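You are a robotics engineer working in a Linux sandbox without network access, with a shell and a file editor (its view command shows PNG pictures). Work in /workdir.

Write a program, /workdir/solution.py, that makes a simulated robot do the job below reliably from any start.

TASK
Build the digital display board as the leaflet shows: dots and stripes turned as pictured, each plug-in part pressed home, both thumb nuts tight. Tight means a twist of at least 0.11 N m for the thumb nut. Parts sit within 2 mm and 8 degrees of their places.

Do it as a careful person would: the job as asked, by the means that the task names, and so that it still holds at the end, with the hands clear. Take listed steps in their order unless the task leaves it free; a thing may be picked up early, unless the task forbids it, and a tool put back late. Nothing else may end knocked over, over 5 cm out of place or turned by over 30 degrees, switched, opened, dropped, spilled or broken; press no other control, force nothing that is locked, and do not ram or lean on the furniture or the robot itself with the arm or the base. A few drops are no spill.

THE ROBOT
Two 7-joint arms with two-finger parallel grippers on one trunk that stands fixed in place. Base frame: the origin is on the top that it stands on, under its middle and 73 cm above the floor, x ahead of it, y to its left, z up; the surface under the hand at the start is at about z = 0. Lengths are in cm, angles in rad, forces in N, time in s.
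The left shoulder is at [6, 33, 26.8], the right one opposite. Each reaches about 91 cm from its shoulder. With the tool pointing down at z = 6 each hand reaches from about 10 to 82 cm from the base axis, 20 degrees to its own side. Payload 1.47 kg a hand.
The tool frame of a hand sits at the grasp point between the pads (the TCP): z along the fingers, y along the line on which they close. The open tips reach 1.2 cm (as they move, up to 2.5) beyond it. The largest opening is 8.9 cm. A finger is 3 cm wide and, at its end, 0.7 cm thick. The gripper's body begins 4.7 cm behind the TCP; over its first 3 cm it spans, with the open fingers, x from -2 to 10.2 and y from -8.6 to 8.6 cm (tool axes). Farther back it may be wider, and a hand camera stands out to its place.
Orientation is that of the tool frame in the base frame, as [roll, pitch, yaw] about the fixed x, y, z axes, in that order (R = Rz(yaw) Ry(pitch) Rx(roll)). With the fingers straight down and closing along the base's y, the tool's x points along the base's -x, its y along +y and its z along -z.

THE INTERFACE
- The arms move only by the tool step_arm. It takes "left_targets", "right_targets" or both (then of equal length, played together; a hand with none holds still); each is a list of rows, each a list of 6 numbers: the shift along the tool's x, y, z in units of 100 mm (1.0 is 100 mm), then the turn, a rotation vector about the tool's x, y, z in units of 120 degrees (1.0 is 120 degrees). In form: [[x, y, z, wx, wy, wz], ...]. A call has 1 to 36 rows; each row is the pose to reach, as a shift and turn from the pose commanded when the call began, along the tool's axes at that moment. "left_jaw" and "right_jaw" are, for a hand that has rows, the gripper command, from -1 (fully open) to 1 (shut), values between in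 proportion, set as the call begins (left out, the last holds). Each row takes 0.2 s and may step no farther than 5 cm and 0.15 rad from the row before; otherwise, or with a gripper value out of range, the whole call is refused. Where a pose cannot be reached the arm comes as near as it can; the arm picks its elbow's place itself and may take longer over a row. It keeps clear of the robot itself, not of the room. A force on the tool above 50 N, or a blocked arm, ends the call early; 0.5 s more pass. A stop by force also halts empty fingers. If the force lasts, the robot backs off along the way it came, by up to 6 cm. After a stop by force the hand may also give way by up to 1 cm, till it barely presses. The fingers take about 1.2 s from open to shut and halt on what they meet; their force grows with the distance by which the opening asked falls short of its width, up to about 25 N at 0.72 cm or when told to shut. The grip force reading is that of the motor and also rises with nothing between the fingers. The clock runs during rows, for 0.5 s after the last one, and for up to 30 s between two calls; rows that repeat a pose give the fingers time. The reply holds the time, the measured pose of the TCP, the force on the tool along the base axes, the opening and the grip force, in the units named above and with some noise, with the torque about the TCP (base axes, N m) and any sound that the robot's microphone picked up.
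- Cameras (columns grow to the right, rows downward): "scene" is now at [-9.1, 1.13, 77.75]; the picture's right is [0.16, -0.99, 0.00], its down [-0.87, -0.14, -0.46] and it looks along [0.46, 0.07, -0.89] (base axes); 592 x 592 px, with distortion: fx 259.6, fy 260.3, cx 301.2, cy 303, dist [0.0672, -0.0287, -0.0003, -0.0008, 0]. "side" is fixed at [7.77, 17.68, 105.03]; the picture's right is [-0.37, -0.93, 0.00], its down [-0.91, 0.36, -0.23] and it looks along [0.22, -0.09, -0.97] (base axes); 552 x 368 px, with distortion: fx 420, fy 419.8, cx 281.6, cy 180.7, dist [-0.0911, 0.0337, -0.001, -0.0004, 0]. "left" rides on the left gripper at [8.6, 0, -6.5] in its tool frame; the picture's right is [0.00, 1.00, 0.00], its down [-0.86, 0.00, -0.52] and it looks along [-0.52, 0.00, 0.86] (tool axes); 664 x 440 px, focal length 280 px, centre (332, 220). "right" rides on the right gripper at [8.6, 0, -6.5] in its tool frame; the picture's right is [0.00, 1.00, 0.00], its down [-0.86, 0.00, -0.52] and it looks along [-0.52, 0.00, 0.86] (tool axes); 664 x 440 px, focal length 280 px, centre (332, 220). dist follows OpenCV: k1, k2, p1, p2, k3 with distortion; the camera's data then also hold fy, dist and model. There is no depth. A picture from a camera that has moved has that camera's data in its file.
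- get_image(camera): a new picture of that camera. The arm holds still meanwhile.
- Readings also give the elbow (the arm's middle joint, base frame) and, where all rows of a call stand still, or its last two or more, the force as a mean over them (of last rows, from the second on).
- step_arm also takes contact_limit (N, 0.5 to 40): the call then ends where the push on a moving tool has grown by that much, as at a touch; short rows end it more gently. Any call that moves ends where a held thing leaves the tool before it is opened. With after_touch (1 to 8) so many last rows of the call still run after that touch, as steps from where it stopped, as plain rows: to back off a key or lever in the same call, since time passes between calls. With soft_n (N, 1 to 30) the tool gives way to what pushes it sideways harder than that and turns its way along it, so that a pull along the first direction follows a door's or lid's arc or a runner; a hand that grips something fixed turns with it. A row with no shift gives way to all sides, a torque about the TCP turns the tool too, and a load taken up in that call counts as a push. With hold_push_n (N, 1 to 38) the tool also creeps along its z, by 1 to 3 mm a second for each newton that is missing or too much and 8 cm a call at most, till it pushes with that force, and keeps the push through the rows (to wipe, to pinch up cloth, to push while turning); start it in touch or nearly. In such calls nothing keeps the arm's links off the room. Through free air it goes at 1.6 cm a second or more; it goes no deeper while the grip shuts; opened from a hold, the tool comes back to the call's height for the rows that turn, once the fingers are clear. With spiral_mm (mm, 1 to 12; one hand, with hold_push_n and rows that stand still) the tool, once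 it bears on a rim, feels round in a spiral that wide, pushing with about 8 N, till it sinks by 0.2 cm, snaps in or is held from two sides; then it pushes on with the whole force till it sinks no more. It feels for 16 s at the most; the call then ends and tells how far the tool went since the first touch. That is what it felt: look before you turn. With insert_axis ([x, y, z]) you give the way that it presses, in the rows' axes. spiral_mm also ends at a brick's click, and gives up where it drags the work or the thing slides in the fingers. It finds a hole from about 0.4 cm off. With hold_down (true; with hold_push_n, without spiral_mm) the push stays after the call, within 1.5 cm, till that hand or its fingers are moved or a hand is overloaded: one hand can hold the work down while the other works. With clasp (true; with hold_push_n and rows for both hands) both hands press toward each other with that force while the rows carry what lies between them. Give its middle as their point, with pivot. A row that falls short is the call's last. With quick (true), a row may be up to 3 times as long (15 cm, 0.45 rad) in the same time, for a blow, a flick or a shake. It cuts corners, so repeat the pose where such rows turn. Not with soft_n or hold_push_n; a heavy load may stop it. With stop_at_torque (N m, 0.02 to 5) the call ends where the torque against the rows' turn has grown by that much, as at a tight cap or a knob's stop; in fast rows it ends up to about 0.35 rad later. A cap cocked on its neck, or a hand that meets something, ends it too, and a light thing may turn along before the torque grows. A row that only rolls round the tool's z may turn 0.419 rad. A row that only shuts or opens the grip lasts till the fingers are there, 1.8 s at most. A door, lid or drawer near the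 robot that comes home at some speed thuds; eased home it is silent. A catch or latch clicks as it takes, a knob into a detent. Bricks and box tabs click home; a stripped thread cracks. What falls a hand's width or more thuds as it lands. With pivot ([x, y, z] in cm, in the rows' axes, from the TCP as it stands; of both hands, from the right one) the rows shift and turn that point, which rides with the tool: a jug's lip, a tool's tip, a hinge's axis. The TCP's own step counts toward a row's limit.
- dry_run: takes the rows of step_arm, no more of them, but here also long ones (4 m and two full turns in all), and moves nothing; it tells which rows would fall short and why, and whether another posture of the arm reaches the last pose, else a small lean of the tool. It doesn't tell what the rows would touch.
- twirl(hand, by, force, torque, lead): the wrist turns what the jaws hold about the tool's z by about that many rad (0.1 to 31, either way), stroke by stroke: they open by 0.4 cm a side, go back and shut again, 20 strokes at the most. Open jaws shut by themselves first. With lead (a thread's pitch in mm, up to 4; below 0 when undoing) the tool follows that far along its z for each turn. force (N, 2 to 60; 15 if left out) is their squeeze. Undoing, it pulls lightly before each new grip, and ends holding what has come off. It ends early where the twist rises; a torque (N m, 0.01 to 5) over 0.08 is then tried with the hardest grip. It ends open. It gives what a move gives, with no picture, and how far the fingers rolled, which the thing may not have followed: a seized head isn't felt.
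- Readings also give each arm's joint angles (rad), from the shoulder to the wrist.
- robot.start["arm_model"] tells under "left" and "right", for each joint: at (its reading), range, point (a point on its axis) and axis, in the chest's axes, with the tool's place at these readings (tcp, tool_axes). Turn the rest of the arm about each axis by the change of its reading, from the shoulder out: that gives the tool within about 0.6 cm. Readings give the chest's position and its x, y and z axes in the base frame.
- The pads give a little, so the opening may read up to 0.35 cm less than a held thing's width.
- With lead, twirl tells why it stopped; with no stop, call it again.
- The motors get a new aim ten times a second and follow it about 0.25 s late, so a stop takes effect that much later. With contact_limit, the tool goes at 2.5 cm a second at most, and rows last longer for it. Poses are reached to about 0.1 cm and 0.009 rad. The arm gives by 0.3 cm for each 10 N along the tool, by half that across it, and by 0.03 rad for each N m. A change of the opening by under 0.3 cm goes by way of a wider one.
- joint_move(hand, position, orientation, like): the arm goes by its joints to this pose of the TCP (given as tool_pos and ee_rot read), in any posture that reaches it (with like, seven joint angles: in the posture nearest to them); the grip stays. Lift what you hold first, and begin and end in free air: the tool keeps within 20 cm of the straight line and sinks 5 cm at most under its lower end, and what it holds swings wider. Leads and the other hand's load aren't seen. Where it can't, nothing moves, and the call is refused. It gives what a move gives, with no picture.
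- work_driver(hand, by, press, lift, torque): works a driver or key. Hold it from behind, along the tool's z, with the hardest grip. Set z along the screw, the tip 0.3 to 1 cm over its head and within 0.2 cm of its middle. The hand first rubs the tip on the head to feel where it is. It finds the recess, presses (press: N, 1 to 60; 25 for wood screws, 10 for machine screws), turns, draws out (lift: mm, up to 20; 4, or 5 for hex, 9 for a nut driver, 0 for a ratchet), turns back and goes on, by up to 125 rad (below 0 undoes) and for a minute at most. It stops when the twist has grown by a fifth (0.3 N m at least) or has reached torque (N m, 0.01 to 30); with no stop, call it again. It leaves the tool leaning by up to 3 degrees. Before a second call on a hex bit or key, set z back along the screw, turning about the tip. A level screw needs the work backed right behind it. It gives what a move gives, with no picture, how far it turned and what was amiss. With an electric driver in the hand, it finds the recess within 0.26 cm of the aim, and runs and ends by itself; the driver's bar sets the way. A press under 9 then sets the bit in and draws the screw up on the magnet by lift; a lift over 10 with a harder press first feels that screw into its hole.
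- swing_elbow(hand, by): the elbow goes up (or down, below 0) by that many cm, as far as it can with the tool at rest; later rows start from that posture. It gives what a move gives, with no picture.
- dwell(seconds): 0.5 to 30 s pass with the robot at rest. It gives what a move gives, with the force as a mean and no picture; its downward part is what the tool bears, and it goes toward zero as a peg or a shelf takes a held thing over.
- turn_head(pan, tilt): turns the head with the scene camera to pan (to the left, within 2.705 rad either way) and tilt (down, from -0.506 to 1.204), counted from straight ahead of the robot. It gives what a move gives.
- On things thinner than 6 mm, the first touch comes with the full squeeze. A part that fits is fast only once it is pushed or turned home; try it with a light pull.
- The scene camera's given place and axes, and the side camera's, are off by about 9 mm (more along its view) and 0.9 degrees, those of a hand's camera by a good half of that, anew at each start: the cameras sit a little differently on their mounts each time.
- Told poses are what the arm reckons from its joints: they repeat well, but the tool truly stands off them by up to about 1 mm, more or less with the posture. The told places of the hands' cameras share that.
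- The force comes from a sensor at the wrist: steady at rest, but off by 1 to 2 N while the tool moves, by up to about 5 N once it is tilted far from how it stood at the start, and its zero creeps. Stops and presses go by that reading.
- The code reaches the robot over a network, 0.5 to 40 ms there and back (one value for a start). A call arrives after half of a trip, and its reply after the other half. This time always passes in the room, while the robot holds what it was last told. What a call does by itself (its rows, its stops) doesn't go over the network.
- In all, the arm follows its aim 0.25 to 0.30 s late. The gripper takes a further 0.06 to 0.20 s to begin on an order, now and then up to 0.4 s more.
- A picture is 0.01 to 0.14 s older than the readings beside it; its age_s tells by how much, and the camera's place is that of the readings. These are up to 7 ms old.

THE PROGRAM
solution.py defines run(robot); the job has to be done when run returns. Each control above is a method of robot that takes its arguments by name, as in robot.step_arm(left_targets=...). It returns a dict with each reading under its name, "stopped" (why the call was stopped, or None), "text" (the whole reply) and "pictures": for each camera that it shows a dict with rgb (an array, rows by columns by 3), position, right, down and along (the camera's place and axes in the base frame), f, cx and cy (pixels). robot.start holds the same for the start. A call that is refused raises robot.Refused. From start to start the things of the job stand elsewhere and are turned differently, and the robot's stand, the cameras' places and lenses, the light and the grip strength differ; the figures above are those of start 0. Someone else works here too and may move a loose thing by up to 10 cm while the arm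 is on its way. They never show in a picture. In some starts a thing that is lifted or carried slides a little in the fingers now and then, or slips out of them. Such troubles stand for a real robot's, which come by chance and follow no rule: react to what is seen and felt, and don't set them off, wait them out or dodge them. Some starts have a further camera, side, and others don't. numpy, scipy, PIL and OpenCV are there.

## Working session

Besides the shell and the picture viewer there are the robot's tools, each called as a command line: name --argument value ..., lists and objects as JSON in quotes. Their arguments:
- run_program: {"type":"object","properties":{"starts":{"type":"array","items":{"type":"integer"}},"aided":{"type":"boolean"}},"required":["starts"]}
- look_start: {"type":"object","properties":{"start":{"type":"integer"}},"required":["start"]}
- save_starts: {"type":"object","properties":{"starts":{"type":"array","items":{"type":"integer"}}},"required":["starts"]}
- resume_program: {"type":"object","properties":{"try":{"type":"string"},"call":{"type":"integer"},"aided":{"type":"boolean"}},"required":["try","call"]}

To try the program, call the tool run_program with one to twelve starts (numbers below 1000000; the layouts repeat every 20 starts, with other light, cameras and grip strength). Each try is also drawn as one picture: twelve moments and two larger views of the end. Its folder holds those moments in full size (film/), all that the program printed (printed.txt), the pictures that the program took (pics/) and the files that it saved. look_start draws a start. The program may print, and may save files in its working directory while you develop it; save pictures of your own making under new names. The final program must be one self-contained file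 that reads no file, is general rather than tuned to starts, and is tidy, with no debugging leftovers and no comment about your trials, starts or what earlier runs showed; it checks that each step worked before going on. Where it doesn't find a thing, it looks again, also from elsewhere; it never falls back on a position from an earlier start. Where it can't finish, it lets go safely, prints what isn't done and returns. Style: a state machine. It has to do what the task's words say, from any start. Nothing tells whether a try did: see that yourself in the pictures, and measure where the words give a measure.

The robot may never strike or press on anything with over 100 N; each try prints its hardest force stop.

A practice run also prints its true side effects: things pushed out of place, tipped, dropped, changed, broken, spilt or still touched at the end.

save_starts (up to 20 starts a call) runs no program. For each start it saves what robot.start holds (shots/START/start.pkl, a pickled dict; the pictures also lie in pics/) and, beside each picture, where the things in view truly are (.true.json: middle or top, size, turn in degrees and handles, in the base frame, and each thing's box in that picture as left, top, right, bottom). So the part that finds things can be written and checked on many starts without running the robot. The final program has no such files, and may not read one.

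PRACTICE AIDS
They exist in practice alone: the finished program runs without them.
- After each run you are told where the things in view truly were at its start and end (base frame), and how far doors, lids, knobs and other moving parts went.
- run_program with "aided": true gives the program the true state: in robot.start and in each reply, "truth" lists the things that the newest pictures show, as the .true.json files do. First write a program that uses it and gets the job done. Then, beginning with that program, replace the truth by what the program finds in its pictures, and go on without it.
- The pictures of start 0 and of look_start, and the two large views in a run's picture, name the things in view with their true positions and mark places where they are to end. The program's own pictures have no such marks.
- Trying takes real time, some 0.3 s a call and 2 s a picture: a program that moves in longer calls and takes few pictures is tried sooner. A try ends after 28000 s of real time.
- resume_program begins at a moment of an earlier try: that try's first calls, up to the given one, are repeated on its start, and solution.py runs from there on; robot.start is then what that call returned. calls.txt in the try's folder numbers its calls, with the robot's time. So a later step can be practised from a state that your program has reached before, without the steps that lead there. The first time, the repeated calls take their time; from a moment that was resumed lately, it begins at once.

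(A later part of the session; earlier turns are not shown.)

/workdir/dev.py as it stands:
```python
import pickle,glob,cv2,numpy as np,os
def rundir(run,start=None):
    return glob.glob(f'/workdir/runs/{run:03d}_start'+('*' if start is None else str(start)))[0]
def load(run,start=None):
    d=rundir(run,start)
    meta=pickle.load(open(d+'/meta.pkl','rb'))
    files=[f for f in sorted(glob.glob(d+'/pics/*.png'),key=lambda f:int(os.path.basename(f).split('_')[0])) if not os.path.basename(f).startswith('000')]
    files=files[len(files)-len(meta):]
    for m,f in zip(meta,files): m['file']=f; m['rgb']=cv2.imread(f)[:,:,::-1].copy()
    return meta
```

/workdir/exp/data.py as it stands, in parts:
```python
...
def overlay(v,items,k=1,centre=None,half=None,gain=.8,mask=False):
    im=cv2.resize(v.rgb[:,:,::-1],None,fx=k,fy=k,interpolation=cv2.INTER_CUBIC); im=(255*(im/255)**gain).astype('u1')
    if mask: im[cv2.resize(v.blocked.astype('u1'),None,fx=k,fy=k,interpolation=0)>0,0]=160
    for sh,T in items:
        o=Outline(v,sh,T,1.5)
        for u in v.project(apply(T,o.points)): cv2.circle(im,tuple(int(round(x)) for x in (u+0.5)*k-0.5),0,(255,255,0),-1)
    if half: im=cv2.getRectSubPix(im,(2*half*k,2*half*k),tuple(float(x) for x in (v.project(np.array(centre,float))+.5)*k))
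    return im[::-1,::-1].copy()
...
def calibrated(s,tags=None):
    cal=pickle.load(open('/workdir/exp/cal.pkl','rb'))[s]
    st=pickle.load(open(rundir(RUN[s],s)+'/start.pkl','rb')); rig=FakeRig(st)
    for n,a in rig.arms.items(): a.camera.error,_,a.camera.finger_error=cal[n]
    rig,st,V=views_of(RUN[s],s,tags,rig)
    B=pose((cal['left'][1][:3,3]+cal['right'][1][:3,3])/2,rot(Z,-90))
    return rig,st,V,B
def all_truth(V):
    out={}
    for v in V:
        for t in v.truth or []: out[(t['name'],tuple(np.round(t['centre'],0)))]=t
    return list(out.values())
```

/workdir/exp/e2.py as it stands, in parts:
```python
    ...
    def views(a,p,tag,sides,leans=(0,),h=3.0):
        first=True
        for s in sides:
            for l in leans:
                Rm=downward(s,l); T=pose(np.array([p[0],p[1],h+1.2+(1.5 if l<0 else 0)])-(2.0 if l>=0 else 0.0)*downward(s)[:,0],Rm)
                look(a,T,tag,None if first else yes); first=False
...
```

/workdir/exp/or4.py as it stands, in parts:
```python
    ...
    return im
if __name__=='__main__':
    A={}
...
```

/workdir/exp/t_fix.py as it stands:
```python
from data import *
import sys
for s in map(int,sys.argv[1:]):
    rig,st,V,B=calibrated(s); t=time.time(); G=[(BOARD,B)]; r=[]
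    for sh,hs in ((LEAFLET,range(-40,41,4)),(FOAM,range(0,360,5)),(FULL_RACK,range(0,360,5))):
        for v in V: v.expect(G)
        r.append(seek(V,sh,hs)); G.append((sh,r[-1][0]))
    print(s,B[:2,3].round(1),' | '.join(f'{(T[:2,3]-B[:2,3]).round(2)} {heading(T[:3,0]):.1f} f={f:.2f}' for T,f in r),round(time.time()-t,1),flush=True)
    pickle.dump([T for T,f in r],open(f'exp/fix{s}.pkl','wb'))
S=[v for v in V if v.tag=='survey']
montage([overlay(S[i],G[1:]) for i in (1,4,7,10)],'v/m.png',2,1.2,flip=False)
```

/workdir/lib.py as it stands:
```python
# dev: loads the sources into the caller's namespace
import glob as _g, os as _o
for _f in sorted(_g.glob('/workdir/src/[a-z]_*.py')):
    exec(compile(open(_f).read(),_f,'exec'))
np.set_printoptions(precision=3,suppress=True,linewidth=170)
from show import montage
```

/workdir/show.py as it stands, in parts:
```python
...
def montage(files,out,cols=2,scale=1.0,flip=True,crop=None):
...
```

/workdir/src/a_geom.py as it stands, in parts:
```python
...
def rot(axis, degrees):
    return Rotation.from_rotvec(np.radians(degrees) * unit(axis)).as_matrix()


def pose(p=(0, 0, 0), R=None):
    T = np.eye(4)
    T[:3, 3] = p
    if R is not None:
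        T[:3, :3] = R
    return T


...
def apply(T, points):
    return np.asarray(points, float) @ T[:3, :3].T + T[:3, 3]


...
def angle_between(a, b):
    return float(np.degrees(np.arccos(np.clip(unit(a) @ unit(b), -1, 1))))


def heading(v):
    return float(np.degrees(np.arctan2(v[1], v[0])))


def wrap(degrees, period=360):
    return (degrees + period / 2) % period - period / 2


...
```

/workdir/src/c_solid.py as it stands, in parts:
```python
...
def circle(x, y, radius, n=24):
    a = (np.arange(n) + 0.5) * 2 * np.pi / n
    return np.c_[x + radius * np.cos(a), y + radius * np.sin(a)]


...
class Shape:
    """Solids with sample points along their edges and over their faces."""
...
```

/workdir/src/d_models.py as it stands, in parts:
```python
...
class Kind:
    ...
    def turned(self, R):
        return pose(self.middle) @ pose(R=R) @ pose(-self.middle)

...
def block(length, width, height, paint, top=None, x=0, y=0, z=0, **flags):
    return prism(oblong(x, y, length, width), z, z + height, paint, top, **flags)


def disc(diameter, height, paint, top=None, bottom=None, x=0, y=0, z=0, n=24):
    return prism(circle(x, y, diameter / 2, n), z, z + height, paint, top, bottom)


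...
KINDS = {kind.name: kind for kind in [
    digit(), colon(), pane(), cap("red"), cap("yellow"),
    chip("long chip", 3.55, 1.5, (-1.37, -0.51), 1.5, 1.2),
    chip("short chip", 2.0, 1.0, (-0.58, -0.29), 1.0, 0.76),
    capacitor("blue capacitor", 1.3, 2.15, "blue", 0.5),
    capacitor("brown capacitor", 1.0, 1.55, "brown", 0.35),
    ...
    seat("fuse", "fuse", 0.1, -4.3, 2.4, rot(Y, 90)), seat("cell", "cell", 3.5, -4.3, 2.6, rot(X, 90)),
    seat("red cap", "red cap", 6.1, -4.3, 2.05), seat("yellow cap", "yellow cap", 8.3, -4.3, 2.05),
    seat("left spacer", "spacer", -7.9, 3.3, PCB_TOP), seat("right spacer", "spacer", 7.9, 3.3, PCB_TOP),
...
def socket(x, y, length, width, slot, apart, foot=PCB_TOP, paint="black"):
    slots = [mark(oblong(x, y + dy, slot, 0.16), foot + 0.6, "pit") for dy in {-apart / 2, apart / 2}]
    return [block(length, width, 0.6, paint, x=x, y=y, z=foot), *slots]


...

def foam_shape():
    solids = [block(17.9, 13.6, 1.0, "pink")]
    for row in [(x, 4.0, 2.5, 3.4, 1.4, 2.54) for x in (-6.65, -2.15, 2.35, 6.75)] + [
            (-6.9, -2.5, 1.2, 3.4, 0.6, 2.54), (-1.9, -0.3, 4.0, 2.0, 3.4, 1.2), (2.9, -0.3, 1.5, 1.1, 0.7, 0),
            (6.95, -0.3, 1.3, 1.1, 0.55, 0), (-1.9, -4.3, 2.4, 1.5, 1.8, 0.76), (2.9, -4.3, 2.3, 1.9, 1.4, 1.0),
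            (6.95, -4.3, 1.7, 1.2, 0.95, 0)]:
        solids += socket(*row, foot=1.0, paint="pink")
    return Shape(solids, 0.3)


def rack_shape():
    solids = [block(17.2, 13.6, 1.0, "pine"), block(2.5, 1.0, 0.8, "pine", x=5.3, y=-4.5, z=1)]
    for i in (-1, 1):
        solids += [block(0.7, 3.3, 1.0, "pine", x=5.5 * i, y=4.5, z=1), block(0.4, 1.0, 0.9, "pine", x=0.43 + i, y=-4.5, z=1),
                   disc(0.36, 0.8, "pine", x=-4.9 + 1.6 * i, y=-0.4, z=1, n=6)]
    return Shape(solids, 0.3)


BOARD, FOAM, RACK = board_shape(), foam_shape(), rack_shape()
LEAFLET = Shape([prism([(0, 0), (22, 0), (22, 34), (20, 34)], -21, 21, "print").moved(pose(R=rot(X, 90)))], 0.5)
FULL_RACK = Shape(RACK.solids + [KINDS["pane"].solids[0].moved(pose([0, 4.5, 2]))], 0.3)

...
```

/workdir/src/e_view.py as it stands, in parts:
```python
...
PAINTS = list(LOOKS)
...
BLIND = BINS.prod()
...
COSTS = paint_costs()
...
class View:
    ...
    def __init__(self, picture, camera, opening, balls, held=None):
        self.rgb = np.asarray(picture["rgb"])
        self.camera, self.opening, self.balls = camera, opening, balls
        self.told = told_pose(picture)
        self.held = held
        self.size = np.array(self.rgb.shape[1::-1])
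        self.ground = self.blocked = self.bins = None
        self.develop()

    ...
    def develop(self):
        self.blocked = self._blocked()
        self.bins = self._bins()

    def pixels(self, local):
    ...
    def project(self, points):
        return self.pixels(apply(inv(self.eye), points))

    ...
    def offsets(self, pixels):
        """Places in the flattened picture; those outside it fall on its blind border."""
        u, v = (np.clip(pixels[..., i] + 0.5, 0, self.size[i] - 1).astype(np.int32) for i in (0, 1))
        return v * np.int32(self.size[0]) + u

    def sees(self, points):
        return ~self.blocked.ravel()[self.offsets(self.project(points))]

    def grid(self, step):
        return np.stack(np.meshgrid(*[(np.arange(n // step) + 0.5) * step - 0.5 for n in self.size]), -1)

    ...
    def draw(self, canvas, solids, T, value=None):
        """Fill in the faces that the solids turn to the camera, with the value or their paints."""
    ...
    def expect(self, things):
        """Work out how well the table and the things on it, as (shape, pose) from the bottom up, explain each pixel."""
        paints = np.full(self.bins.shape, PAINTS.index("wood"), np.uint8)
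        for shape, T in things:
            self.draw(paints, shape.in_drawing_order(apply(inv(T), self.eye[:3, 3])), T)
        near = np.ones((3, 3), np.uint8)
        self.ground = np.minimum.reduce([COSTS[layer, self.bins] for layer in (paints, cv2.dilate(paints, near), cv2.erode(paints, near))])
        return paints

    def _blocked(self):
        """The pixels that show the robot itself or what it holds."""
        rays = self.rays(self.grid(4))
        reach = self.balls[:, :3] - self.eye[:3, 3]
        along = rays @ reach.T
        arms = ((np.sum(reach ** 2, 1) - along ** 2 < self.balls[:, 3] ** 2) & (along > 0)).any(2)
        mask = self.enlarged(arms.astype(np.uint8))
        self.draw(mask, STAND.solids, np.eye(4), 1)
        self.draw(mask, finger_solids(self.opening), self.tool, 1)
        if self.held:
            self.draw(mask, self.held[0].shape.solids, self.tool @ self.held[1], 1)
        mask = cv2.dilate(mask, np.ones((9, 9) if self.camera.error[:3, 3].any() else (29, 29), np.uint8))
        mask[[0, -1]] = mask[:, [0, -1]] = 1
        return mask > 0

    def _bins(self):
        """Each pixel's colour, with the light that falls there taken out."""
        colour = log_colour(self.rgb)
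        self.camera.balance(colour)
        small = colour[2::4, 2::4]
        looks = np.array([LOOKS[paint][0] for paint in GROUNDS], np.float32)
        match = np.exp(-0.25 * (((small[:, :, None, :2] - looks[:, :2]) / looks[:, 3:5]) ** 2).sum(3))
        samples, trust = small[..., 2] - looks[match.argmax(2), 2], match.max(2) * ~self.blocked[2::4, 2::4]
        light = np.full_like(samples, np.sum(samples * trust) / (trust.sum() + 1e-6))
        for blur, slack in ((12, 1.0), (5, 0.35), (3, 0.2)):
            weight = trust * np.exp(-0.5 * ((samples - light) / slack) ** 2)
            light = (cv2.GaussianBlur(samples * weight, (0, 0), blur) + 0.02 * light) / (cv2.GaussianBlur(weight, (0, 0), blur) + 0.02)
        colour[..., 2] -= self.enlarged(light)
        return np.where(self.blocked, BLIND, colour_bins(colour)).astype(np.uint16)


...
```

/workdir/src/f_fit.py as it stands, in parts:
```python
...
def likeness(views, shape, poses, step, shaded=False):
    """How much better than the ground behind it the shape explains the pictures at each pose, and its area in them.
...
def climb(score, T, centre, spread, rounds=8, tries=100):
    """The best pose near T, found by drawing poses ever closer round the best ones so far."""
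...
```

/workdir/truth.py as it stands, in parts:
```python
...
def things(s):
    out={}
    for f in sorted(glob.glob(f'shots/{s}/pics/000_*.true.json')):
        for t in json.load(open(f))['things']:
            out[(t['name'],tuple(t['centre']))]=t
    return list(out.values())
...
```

View /workdir/v/m.png

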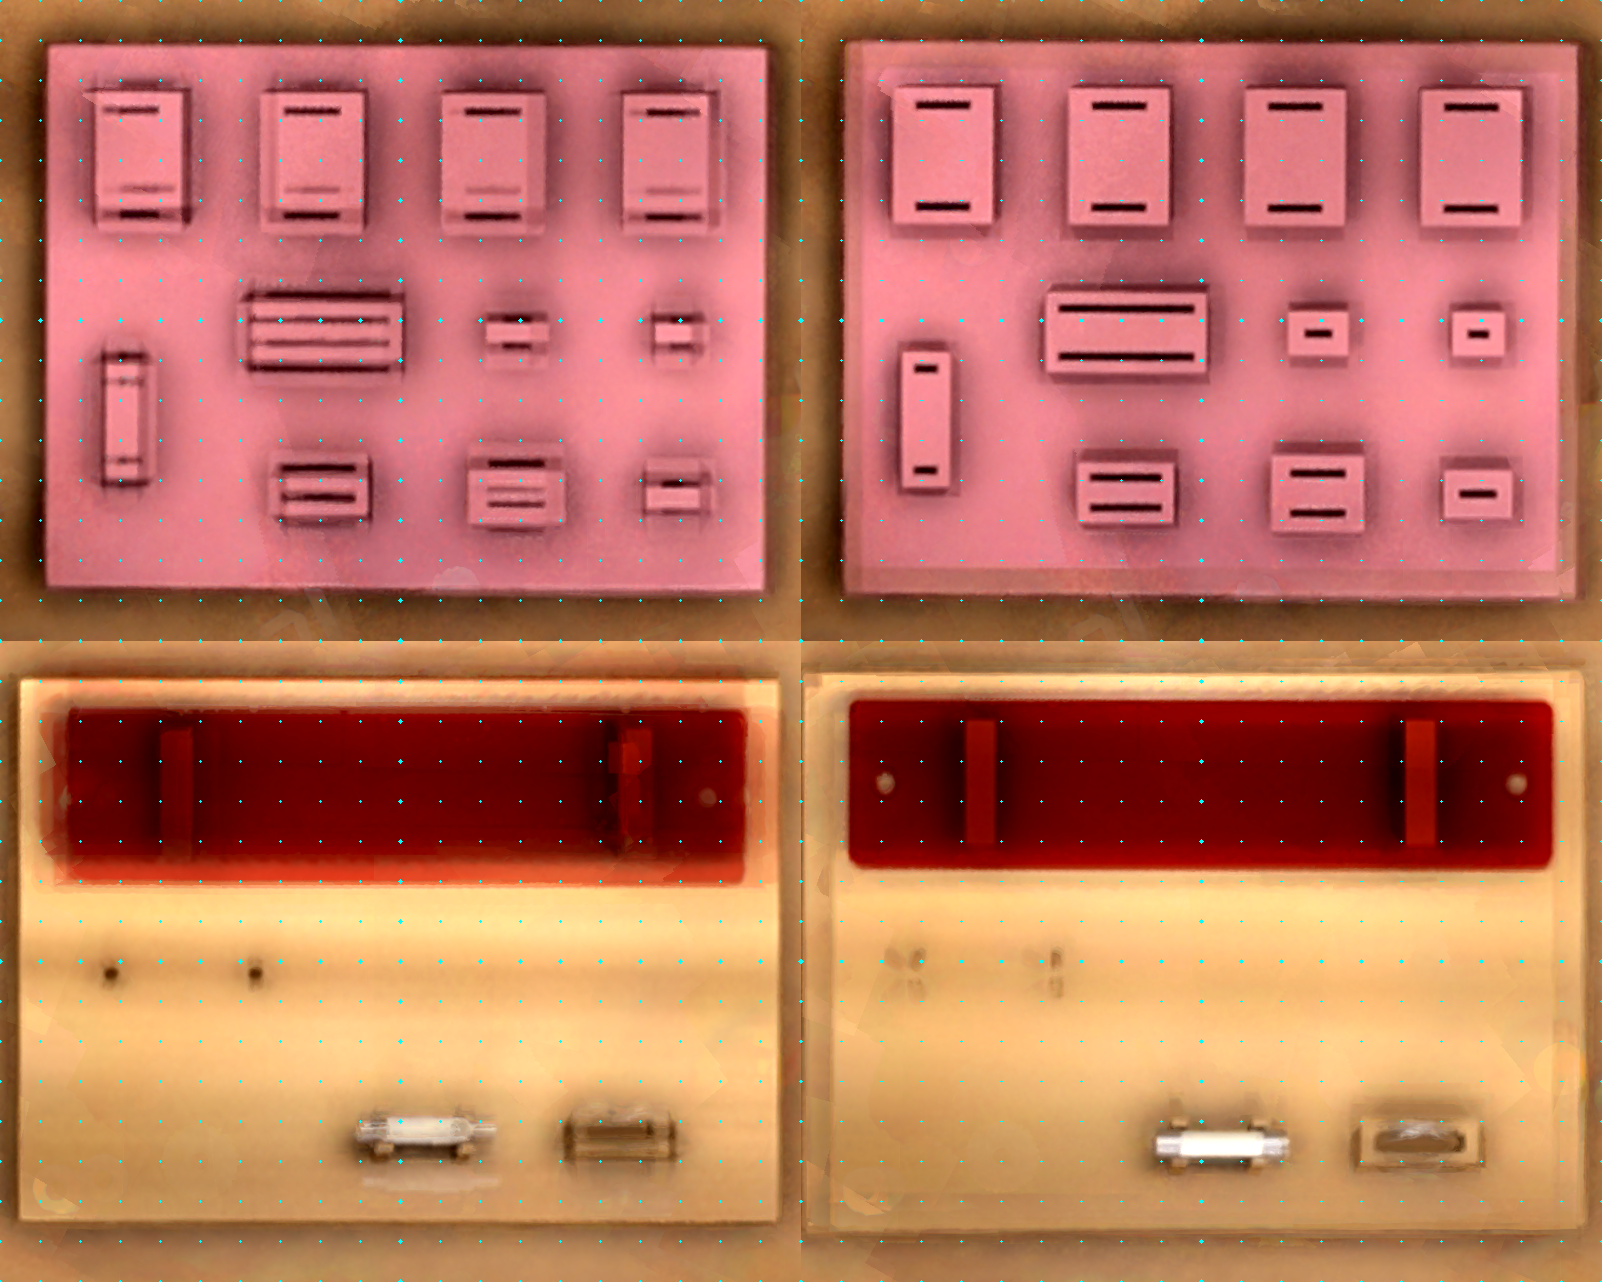

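```bash
cd /workdir; python3 - <<'EOF'
p='src/d_models.py'; s=open(p).read()
old=s[s.index('def foam_shape'):s.index('BOARD, FOAM, RACK =')]
s=s.replace(old,'''def foam_shape():
    solids = [block(18, 13.6, 1.0, "pink")]
    for row in [(x, 4.0, 2.5, 3.4, 1.35, 2.54) for x in (-6.6, -2.2, 2.2, 6.6)] + [
            (-7.0, -2.6, 1.2, 3.4, 0.6, 2.54), (-2.0, -0.4, 4.0, 2.0, 3.4, 1.2), (2.8, -0.4, 1.5, 1.1, 0.7, 0),
            (6.8, -0.4, 1.3, 1.1, 0.55, 0), (-2.0, -4.4, 2.4, 1.5, 1.8, 0.76), (2.8, -4.4, 2.3, 1.9, 1.4, 1.0),
            (6.8, -4.4, 1.7, 1.2, 0.95, 0)]:
        solids += socket(*row, foot=1.0, paint="pink")
    return Shape(solids, 0.3)


def rack_shape():
    solids = [block(19, 13.6, 1.0, "pine"), block(2.9, 1.1, 0.8, "pine", x=5.4, y=-4.8, z=1)]
    for i in (-1, 1):
        solids += [block(0.75, 3.2, 1.0, "pine", x=5.5 * i, y=4.2, z=1), block(0.35, 1.25, 0.9, "pine", x=0.45 + i, y=-4.8, z=1),
                   disc(0.3, 0.8, "pine", x=-5.4 + 1.8 * i, y=-0.6, z=1, n=6)]
    return Shape(solids, 0.3)


''')
s=s.replace("pose([0, 4.5, 2])","pose([0, 4.2, 2])")
open(p,'w').write(s)

p='src/e_view.py'; s=open(p).read()
s=s.replace("self.ground = self.blocked = self.bins = None","self.blocked = self.colours = self.bins = self.ground = None")
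s=s.replace("        self.bins = self._bins()\n","        self.colours = self._colours()\n").replace("def _bins(self)","def _colours(self)")
s=s.replace('''        paints = np.full(self.bins.shape,''','''        self.bins = self.colours.copy()
        paints = np.full(self.bins.shape,''')
s=s.replace('''    def _blocked(self):''','''    def overlook(self, solids, T):
        """From now on the pixels that show these solids tell nothing."""
        mask = np.zeros(self.bins.shape, np.uint8)
        self.draw(mask, solids, T, 1)
        covered = cv2.dilate(mask, np.ones((5, 5), np.uint8)) > 0
        self.bins[covered], self.ground[covered] = BLIND, 0

    def _blocked(self):''')
open(p,'w').write(s)
EOF
cat > src/i_parts.py <<'EOF'

# ----------------------------------------------------------------------------
# Finding the parts
# ----------------------------------------------------------------------------

PART_COSTS = COSTS[sorted({PAINTS.index(paint) for kind in KINDS.values() for solid in kind.body.solids for paint in solid.paints})].min(0)


@dataclass(eq=False)
class Part:
    kind: Kind
    pose: np.ndarray
    score: float = 0.0
    match: float = 0.0

    middle = property(lambda self: apply(self.pose, self.kind.middle))
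    thing = property(lambda self: (self.kind.shape, self.pose))


class Relief:
    """The height of the things on the table, on a fine grid."""

    STEP, CORNER, SIZE = 0.1, np.array([-8.0, -68.0]), np.array([800, 1300])

    def __init__(self, things, under=None):
        self.heights = np.zeros(self.SIZE, np.float32) if under is None else under.heights.copy()
        self.widened = {0: self.heights}
        for shape, T in things:
            for solid in shape.solids:
                if not solid.flat:
                    self._add(apply(T, solid.corners), solid.normals @ T[:3, :3].T, solid.offsets, T[:3, 3])

    def _add(self, corners, normals, offsets, origin):
        cells = (corners[:, :2] - self.CORNER) / self.STEP
        low, high = np.maximum(np.floor(cells.min(0)), 0).astype(int), np.minimum(np.ceil(cells.max(0)) + 1, self.SIZE).astype(int)
        if (high <= low).any():
            return
        mask = np.zeros(high - low, np.uint8)
        cv2.fillConvexPoly(mask, cv2.convexHull(np.round((cells - low)[:, ::-1] * 8).astype(np.int32)), 1, shift=3)
        places = (np.argwhere(mask) + low) * self.STEP + self.CORNER
        up = normals[:, 2] > 0.2
        tops = (((offsets + normals @ origin)[up] - places @ normals[up, :2].T) / normals[up, 2]).min(1)
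        window = self.heights[low[0]:high[0], low[1]:high[1]]
        window[mask > 0] = np.maximum(window[mask > 0], np.minimum(tops, corners[:, 2].max()))

    def at(self, points, margin=0.0):
        """The greatest height within the margin round each point."""
        cells = round(margin / self.STEP)
        if cells not in self.widened:
            self.widened[cells] = cv2.dilate(self.heights, cv2.getStructuringElement(cv2.MORPH_ELLIPSE, (2 * cells + 1,) * 2))
        i, j = (np.clip((points[..., k] - self.CORNER[k]) / self.STEP + 0.5, 0, self.SIZE[k] - 1).astype(np.int32) for k in (0, 1))
        return self.widened[cells][i, j]


def best_views(views, point, radius, count):
    """The views that show the most of what lies round the point."""
    ring = point + np.c_[circle(0, 0, radius, 8), np.zeros(8)]
    worth = np.array([view.sees(ring).mean() ** 2 / np.sum((view.eye[:3, 3] - point) ** 2) for view in views])
    return [views[i] for i in np.argsort(-worth)[:count] if worth[i] > 0.15 * worth.max()]


def lying_poses(kind, rest, point):
    """Poses of a part in one of its rests, round about a point of the surface that bears it."""
    upright = abs(rest[2, 2]) > 0.99
    turns = [0] if kind.round and upright else np.arange(0, 360 if not upright or kind.spins == 1 else 180, 20 if kind.body.radius < 1.6 else 15)
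    steps = np.linspace(-0.5, 0.5, 3 if kind.body.radius < 1.3 else 5) * kind.body.radius
    poses = np.repeat([pose(point, rot(Z, turn)) @ rest for turn in turns], len(steps) ** 2, 0)
    poses[:, :2, 3] += np.tile([(x, y) for x in steps for y in steps], (len(turns), 1))
    return poses


def lookalikes(kind, T):
    """The poses in which the part's body fills the same room as at T."""
    turns = range(0, 360, 20) if kind.round and kind.pins else [0] if kind.round else (0, 180)
    return np.array([T @ kind.turned(rot(Z, turn) @ rot(X, flip)) for turn in turns for flip in (0, 180)[:2 - kind.flips]])


def recognise(views, kinds, point, floors):
    """The part that explains the pictures best round a point, lying on one of the floors' heights or leaning."""
    starts = []
    for kind in kinds:
        for rest in kind.rests:
            poses = np.concatenate([lying_poses(kind, rest, np.r_[point[:2], floor]) for floor in floors])
            scores = likeness(views[:3], kind.body, poses, 0.3 if kind.body.radius < 1.5 else 0.42)[0]
            starts.append((scores.max(), kind, poses[scores.argmax()]))
    starts.sort(key=lambda start: -start[0])
    parts = []
    for score, kind, T in starts[:6]:
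        if score > 0.45 * starts[0][0]:
            T = climb(lambda poses: likeness(views, kind.body, poses, 0.2)[0], T, apply(T, kind.middle), [0.2, 0.2, 0.2, 0.1, 0.1, 0.12], 6, 64)
            parts.append(judged(views, kind, lookalikes(kind, T)))
    return max(parts, key=lambda part: part.score, default=None)


def judged(views, kind, poses):
    """The part at the pose that explains the pictures best."""
    scores, areas = likeness(views, kind.shape, poses, 0.07, shaded=True)
    best = scores.argmax()
    return Part(kind, poses[best], scores[best], scores[best] / (areas[best] + 1))


def find_parts(views, things, relief, places, kinds):
    """The parts that the views show at the places (n x m x 3) and that are not among the known things."""
    points = places + (relief.at(places)[..., None] + 0.65) * Z
    lookups = []
    for view in views:
        view.expect(things)
        at = view.offsets(view.project(points))
        weight = (view.bins.ravel()[at] != BLIND) * (20 / np.linalg.norm(points - view.eye[:3, 3], axis=2)) ** 4
        lookups.append((at, weight.astype(np.float32)))
    untried = np.ones(places.shape[:2], bool)
    parts = []
    for _ in range(4 * len(kinds) + 4):
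        odd = sum(weight * np.clip(view.ground.ravel()[at] - PART_COSTS[view.bins.ravel()[at]], -2, 4) for view, (at, weight) in zip(views, lookups))
        odd = cv2.GaussianBlur(odd / (sum(weight for _, weight in lookups) + 0.1), (0, 0), 1.5) * untried
        if odd.max() < 0.8:
            break
        point = points.reshape(-1, 3)[odd.argmax()]
        near = best_views(views, point, 1.0, 4)
        part = recognise(near, kinds, point, {round(float(relief.at(point, margin)), 1) for margin in (0, 0.8)})
        untried &= np.linalg.norm(points - point, axis=2) > 0.7
        if part and part.match > 0.5:
            part.odd = odd.max()
            parts.append(part)
            for view in views:
                view.overlook(part.kind.shape.solids, part.pose)
    return parts
EOF
cat > exp/t_parts.py <<'EOF'
from data import *
import sys
NAME={'digit module':'digit','colon module':'colon','orange relay':'relay','buzzer module':'buzzer','white fuse':'fuse','coin cell':'cell','white spacer':'spacer','red window pane':'pane'}
def short(n): return NAME.get(n) or ('nut' if 'nut' in n else 'red cap' if 'red' in n else 'yellow cap' if 'yellow' in n else n)
def scene(s):
    rig,st,V,B=calibrated(s); L,F,R=pickle.load(open(f'exp/fix{s}.pkl','rb'))
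    return V,B,[(LEAFLET,L),(BOARD,B),(FOAM,F),(FULL_RACK,R)]
if __name__=='__main__':
  for s in map(int,sys.argv[1:]):
    V,B,G=scene(s); t=time.time()
    g=np.stack(np.meshgrid(np.arange(0,B[0,3]+30,.25),np.arange(-48,48,.25)+B[1,3],[0.],indexing='ij'),-1)[:,:,0]
    P=find_parts(V,G,Relief([G[1],G[2],(RACK,G[3][1])]),g,[k for k in KINDS.values() if k.name!='pane'])
    pickle.dump([(p.kind.name,p.pose,p.score,p.match) for p in P],open(f'exp/parts{s}.pkl','wb'))
    TT=[x for x in all_truth(V) if short(x['name'])!='pane']; line=[]; used=set()
    for x in TT:
        c=np.array(x['centre']); d=[np.linalg.norm(apply(p.pose,p.kind.shape.centre)-c) for p in P]; i=int(np.argmin(d)); p=P[i]; n=short(x['name'])
        if d[i]>1.5: line.append(f'MISS {n} {c}'); continue
        used.add(i); tilt=angle_between(p.pose[:3,2],Z); bad=p.kind.name!=n or d[i]>.35
        if n not in('fuse','cell','spacer','nut'):
            bad|=abs(tilt-x['tilt'])>15 or (x['tilt']<60 and not p.kind.round and abs(wrap(heading(p.pose[:3,0])-x['yaw'],360/p.kind.spins))>12)
        if bad: line.append(f"{n}->{p.kind.name} d={d[i]:.1f} t={x['tilt']}/{tilt:.0f} y={x['yaw']}/{heading(p.pose[:3,0]):.0f} m={p.match:.1f}")
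    print(s,round(time.time()-t),'s',len(TT),'|',' | '.join(line),'\n    extra:',' | '.join(f'{p.kind.name} {p.middle.round(0)} m={p.match:.1f} o={p.odd:.1f}' for i,p in enumerate(P) if i not in used),flush=True)
    out=[]
    for p in P:
        v=best_views(V,p.middle,1,1)[0]; im=overlay(v,[p.thing],k=3,centre=p.middle,half=30); cv2.putText(im,f'{p.kind.name} {p.match:.1f}',(2,12),0,.45,(0,255,255),1); out.append(im)
    montage(out,f'v/p{s}.png',8,1,flip=False)
EOF
./py exp/t_fix.py 0 1 2 3 4 5 6 7 8 9 > /tmp/a.txt & ./py exp/t_fix.py 10 11 12 14 15 16 17 18 19 13 >/tmp/b.txt; wait; cat /tmp/a.txt /tmp/b.txt | awk -F'|' '{print $2,$3}' | head -6;  ./py - <<'EOF'
from lib import *
for k in KINDS.values(): print(k.name,[(round(angle_between(r[:3,2],Z)),round(apply(r,k.middle)[2],2)) for r in k.rests])
EOF
./py exp/t_parts.py 13 > /tmp/a.txt & ./py exp/t_parts.py 9; wait; cat /tmp/a.txt
```

```text
 [ 1.54 24.96] -90.1 f=0.54   [  1.77 -25.47] -90.1 f=0.56 5.9
 [ 1.54 25.06] -90.0 f=0.62   [  1.68 -25.49] -90.0 f=0.48 5.9
 [ 1.64 24.89] -90.1 f=0.68   [  1.62 -25.44] -90.1 f=0.54 5.3
 [ 0.24 26.65] -90.9 f=0.62   [ -8.46 -27.9 ] -93.3 f=0.58 5.5
 [ 0.68 24.29] -94.2 f=0.66   [  3.75 -26.28] -88.6 f=0.52 5.6
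 [ 1.49 25.09] -89.8 f=0.66   [ -7.68 -24.94] -69.3 f=0.57 5.7
digit [(90, np.float64(1.7)), (90, np.float64(1.25)), (55, np.float64(1.63)), (90, np.float64(1.25)), (90, np.float64(1.7)), (180, np.float64(0.42)), (40, np.float64(1.13)), (40, np.float64(1.13)), (55, np.float64(1.63)), (0, np.float64(0.98))]
colon [(90, np.float64(1.7)), (90, np.float64(0.5)), (55, np.float64(1.63)), (180, np.float64(0.42)), (0, np.float64(0.98))]
pane [(0, np.float64(0.12)), (90, np.float64(2.1)), (90, np.float64(8.8)), (90, np.float64(8.8))]
red cap [(90, np.float64(0.63)), (0, np.float64(0.46)), (180, np.float64(0.46))]
yellow cap [(90, np.float64(0.63)), (0, np.float64(0.46)), (180, np.float64(0.46))]
long chip [(72, np.float64(1.76)), (90, np.float64(0.75)), (72, np.float64(1.76)), (0, np.float64(0.78)), (90, np.float64(1.78)), (90, np.float64(1.78)), (90, np.float64(0.75)), (180, np.float64(0.22))]
short chip [(72, np.float64(1.02)), (90, np.float64(0.5)), (72, np.float64(1.02)), (0, np.float64(0.78)), (90, np.float64(1.0)), (90, np.float64(1.0)), (90, np.float64(0.5)), (180, np.float64(0.22))]
blue capacitor [(0, np.float64(1.62)), (90, np.float64(0.65)), (180, np.float64(1.08))]
brown capacitor [(0, np.float64(1.33)), (90, np.float64(0.5)), (180, np.float64(0.77))]
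relay [(90, np.float64(0.75)), (90, np.float64(0.95)), (180, np.float64(0.73)), (0, np.float64(1.27))]
buzzer [(48, np.float64(0.91)), (90, np.float64(0.79)), (0, np.float64(1.02)), (37, np.float64(0.85)), (180, np.float64(0.48))]
fuse [(90, np.float64(0.3)), (0, np.float64(1.6))]
cell [(90, np.float64(0.99)), (0, np.float64(0.16))]
spacer [(90, np.float64(0.55)), (0, np.float64(0.85))]
nut [(90, np.float64(0.89)), (0, np.float64(0.36))]
9 27 s 15 | MISS cell [ 20.9 -34.    2. ] | digit->digit d=0.6 t=0/172 y=6.0/-174 m=3.9 | short chip->digit d=0.9 t=0/116 y=-22.0/-71 m=1.4 | brown capacitor->brown capacitor d=0.2 t=90/106 y=-90.0/-100 m=2.2 | buzzer->buzzer d=0.4 t=0/81 y=-70.0/-138 m=3.4 
    extra: nut [ 23. -22.   1.] m=2.7 o=2.8 | yellow cap [ 39. -11.   1.] m=2.5 o=2.8 | nut [ 51. -21.   0.] m=2.4 o=2.7 | digit [57. 28.  4.] m=2.3 o=2.3 | digit [53. 28.  3.] m=2.4 o=2.3 | red cap [ 42. -21.   1.] m=1.9 o=2.2 | fuse [49. 27.  1.] m=1.2 o=2.2 | cell [56. 15.  1.] m=1.2 o=2.1 | digit [50. 23.  4.] m=1.8 o=2.1 | long chip [50. 14.  3.] m=0.7 o=2.0 | fuse [55. 21.  0.] m=1.4 o=2.1 | fuse [59. 20.  1.] m=1.1 o=2.0 | cell [53.  7.  1.] m=1.2 o=2.0 | fuse [55.  3.  2.] m=0.9 o=1.9 | fuse [55. 23.  0.] m=1.4 o=1.9 | fuse [58. 21.  1.] m=1.2 o=1.8 | fuse [56. 10.  1.] m=1.1 o=1.8 | fuse [57. -1.  0.] m=1.1 o=1.8 | fuse [ 49. -12.   3.] m=1.0 o=1.7 | fuse [54.  2.  2.] m=1.1 o=1.7 | fuse [60. 23.  1.] m=1.6 o=1.7 | fuse [55.  6.  2.] m=1.2 o=1.7 | fuse [57. 25.  2.] m=1.7 o=1.7 | fuse [47. 17.  2.] m=1.2 o=1.7 | fuse [47. 24.  1.] m=1.1 o=1.6 | fuse [47. 13.  2.] m=1.1 o=1.6 | cell [53. 13.  1.] m=0.9 o=1.6 | digit [ 50. -13.   2.] m=0.7 o=1.6 | fuse [48.  2.  3.] m=1.2 o=1.6 | fuse [56. 26. -0.] m=1.6 o=1.6 | fuse [47. 20.  1.] m=1.1 o=1.6 | fuse [48.  4.  4.] m=1.1 o=1.6 |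 fuse [54. 22.  1.] m=1.3 o=1.6 | fuse [56.  7.  2.] m=1.2 o=1.5 | fuse [57. 23.  1.] m=1.4 o=1.5 | cell [53. -1.  1.] m=1.4 o=1.5 | digit [ 55. -11.   2.] m=0.9 o=1.5 | fuse [57. 18.  2.] m=1.1 o=1.5 | fuse [56.  4.  3.] m=1.0 o=1.5 | fuse [53. 17.  2.] m=1.3 o=1.5 | fuse [47. 10.  1.] m=1.0 o=1.5 | fuse [53. 20.  2.] m=1.2 o=1.5 | fuse [48.  3.  3.] m=1.1 o=1.5 | colon [47. 27.  0.] m=0.6 o=1.5 | fuse [ 47. -11.   2.] m=1.1 o=1.5
13 30 s 15 | MISS cell [ 29.7 -42.3   2. ] | digit->digit d=0.2 t=0/4 y=116.0/-65 m=3.6 | digit->digit d=0.5 t=0/168 y=108.0/-72 m=3.8 | digit->digit d=0.5 t=0/173 y=12.0/12 m=3.4 | relay->relay d=0.5 t=0/97 y=79.0/-55 m=1.9 | fuse->colon d=0.5 t=14/121 y=-96.0/-14 m=2.1 
    extra: nut [ 14. -44.   1.] m=2.0 o=2.7 | yellow cap [ 31. -46.   2.] m=2.5 o=2.5 | nut [  8. -43.   0.] m=2.3 o=2.3 | digit [57.  4.  3.] m=1.3 o=2.3 | red cap [22. -2.  0.] m=1.7 o=2.3 | fuse [62. -7.  1.] m=0.9 o=2.1 | cell [ 57. -25.   2.] m=1.6 o=2.0 | digit [  2. -39.   1.] m=2.1 o=2.0 | fuse [ 62. -12.   1.] m=0.8 o=2.0 | digit [64.  4.  2.] m=1.6 o=2.0 | fuse [61. -6.  1.] m=0.9 o=1.9 | fuse [63. -3.  2.] m=1.0 o=1.9 | cell [ 58. -10.   1.] m=1.1 o=1.9 | digit [ 60. -34.   3.] m=1.2 o=1.9 | fuse [59. -1.  2.] m=1.2 o=1.8 | cell [ 58. -17.   1.] m=1.0 o=1.8 | digit [ 58. -35.   1.] m=0.7 o=1.8 | colon [ 53. -37.   2.] m=0.9 o=1.8 | colon [54.  5.  2.] m=1.4 o=1.8 | digit [55.  1.  4.] m=1.6 o=1.8 | fuse [62.  2.  1.] m=1.5 o=1.7 | cell [ 58. -30.   1.] m=0.9 o=1.7 | digit [64. -9.  2.] m=0.5 o=1.7 | digit [ 1. 28.  2.] m=1.8 o=1.7 | fuse [63. -7.  1.] m=1.0 o=1.7 | fuse [ 61. -24.   2.] m=1.1 o=1.7 | fuse [61. -5.  1.] m=1.0 o=1.7 | fuse [ 57. -22.   2.] m=0.9 o=1.6 | cell [ 57. -27.   1.] m=1.2 o=1.6 | fuse [ 61. -11.   0.] m=0.8 o=1.6 | cell [ 59. -14.   2.] m=1.0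 o=1.6 | fuse [53. -5.  2.] m=1.0 o=1.6 | fuse [53.  3.  2.] m=1.1 o=1.6 | fuse [ 61. -21.   1.] m=1.1 o=1.6 | fuse [ 53. -21.   3.] m=1.0 o=1.6 | fuse [ 61. -27.   2.] m=1.1 o=1.5 | fuse [53. -0.  2.] m=0.9 o=1.5 | colon [ 52. -35.   1.] m=0.6 o=1.5 | fuse [ 53. -18.   3.] m=1.0 o=1.5 | fuse [ 62. -15.   1.] m=0.8 o=1.5 | fuse [64. -1.  1.] m=1.0 o=1.5
```

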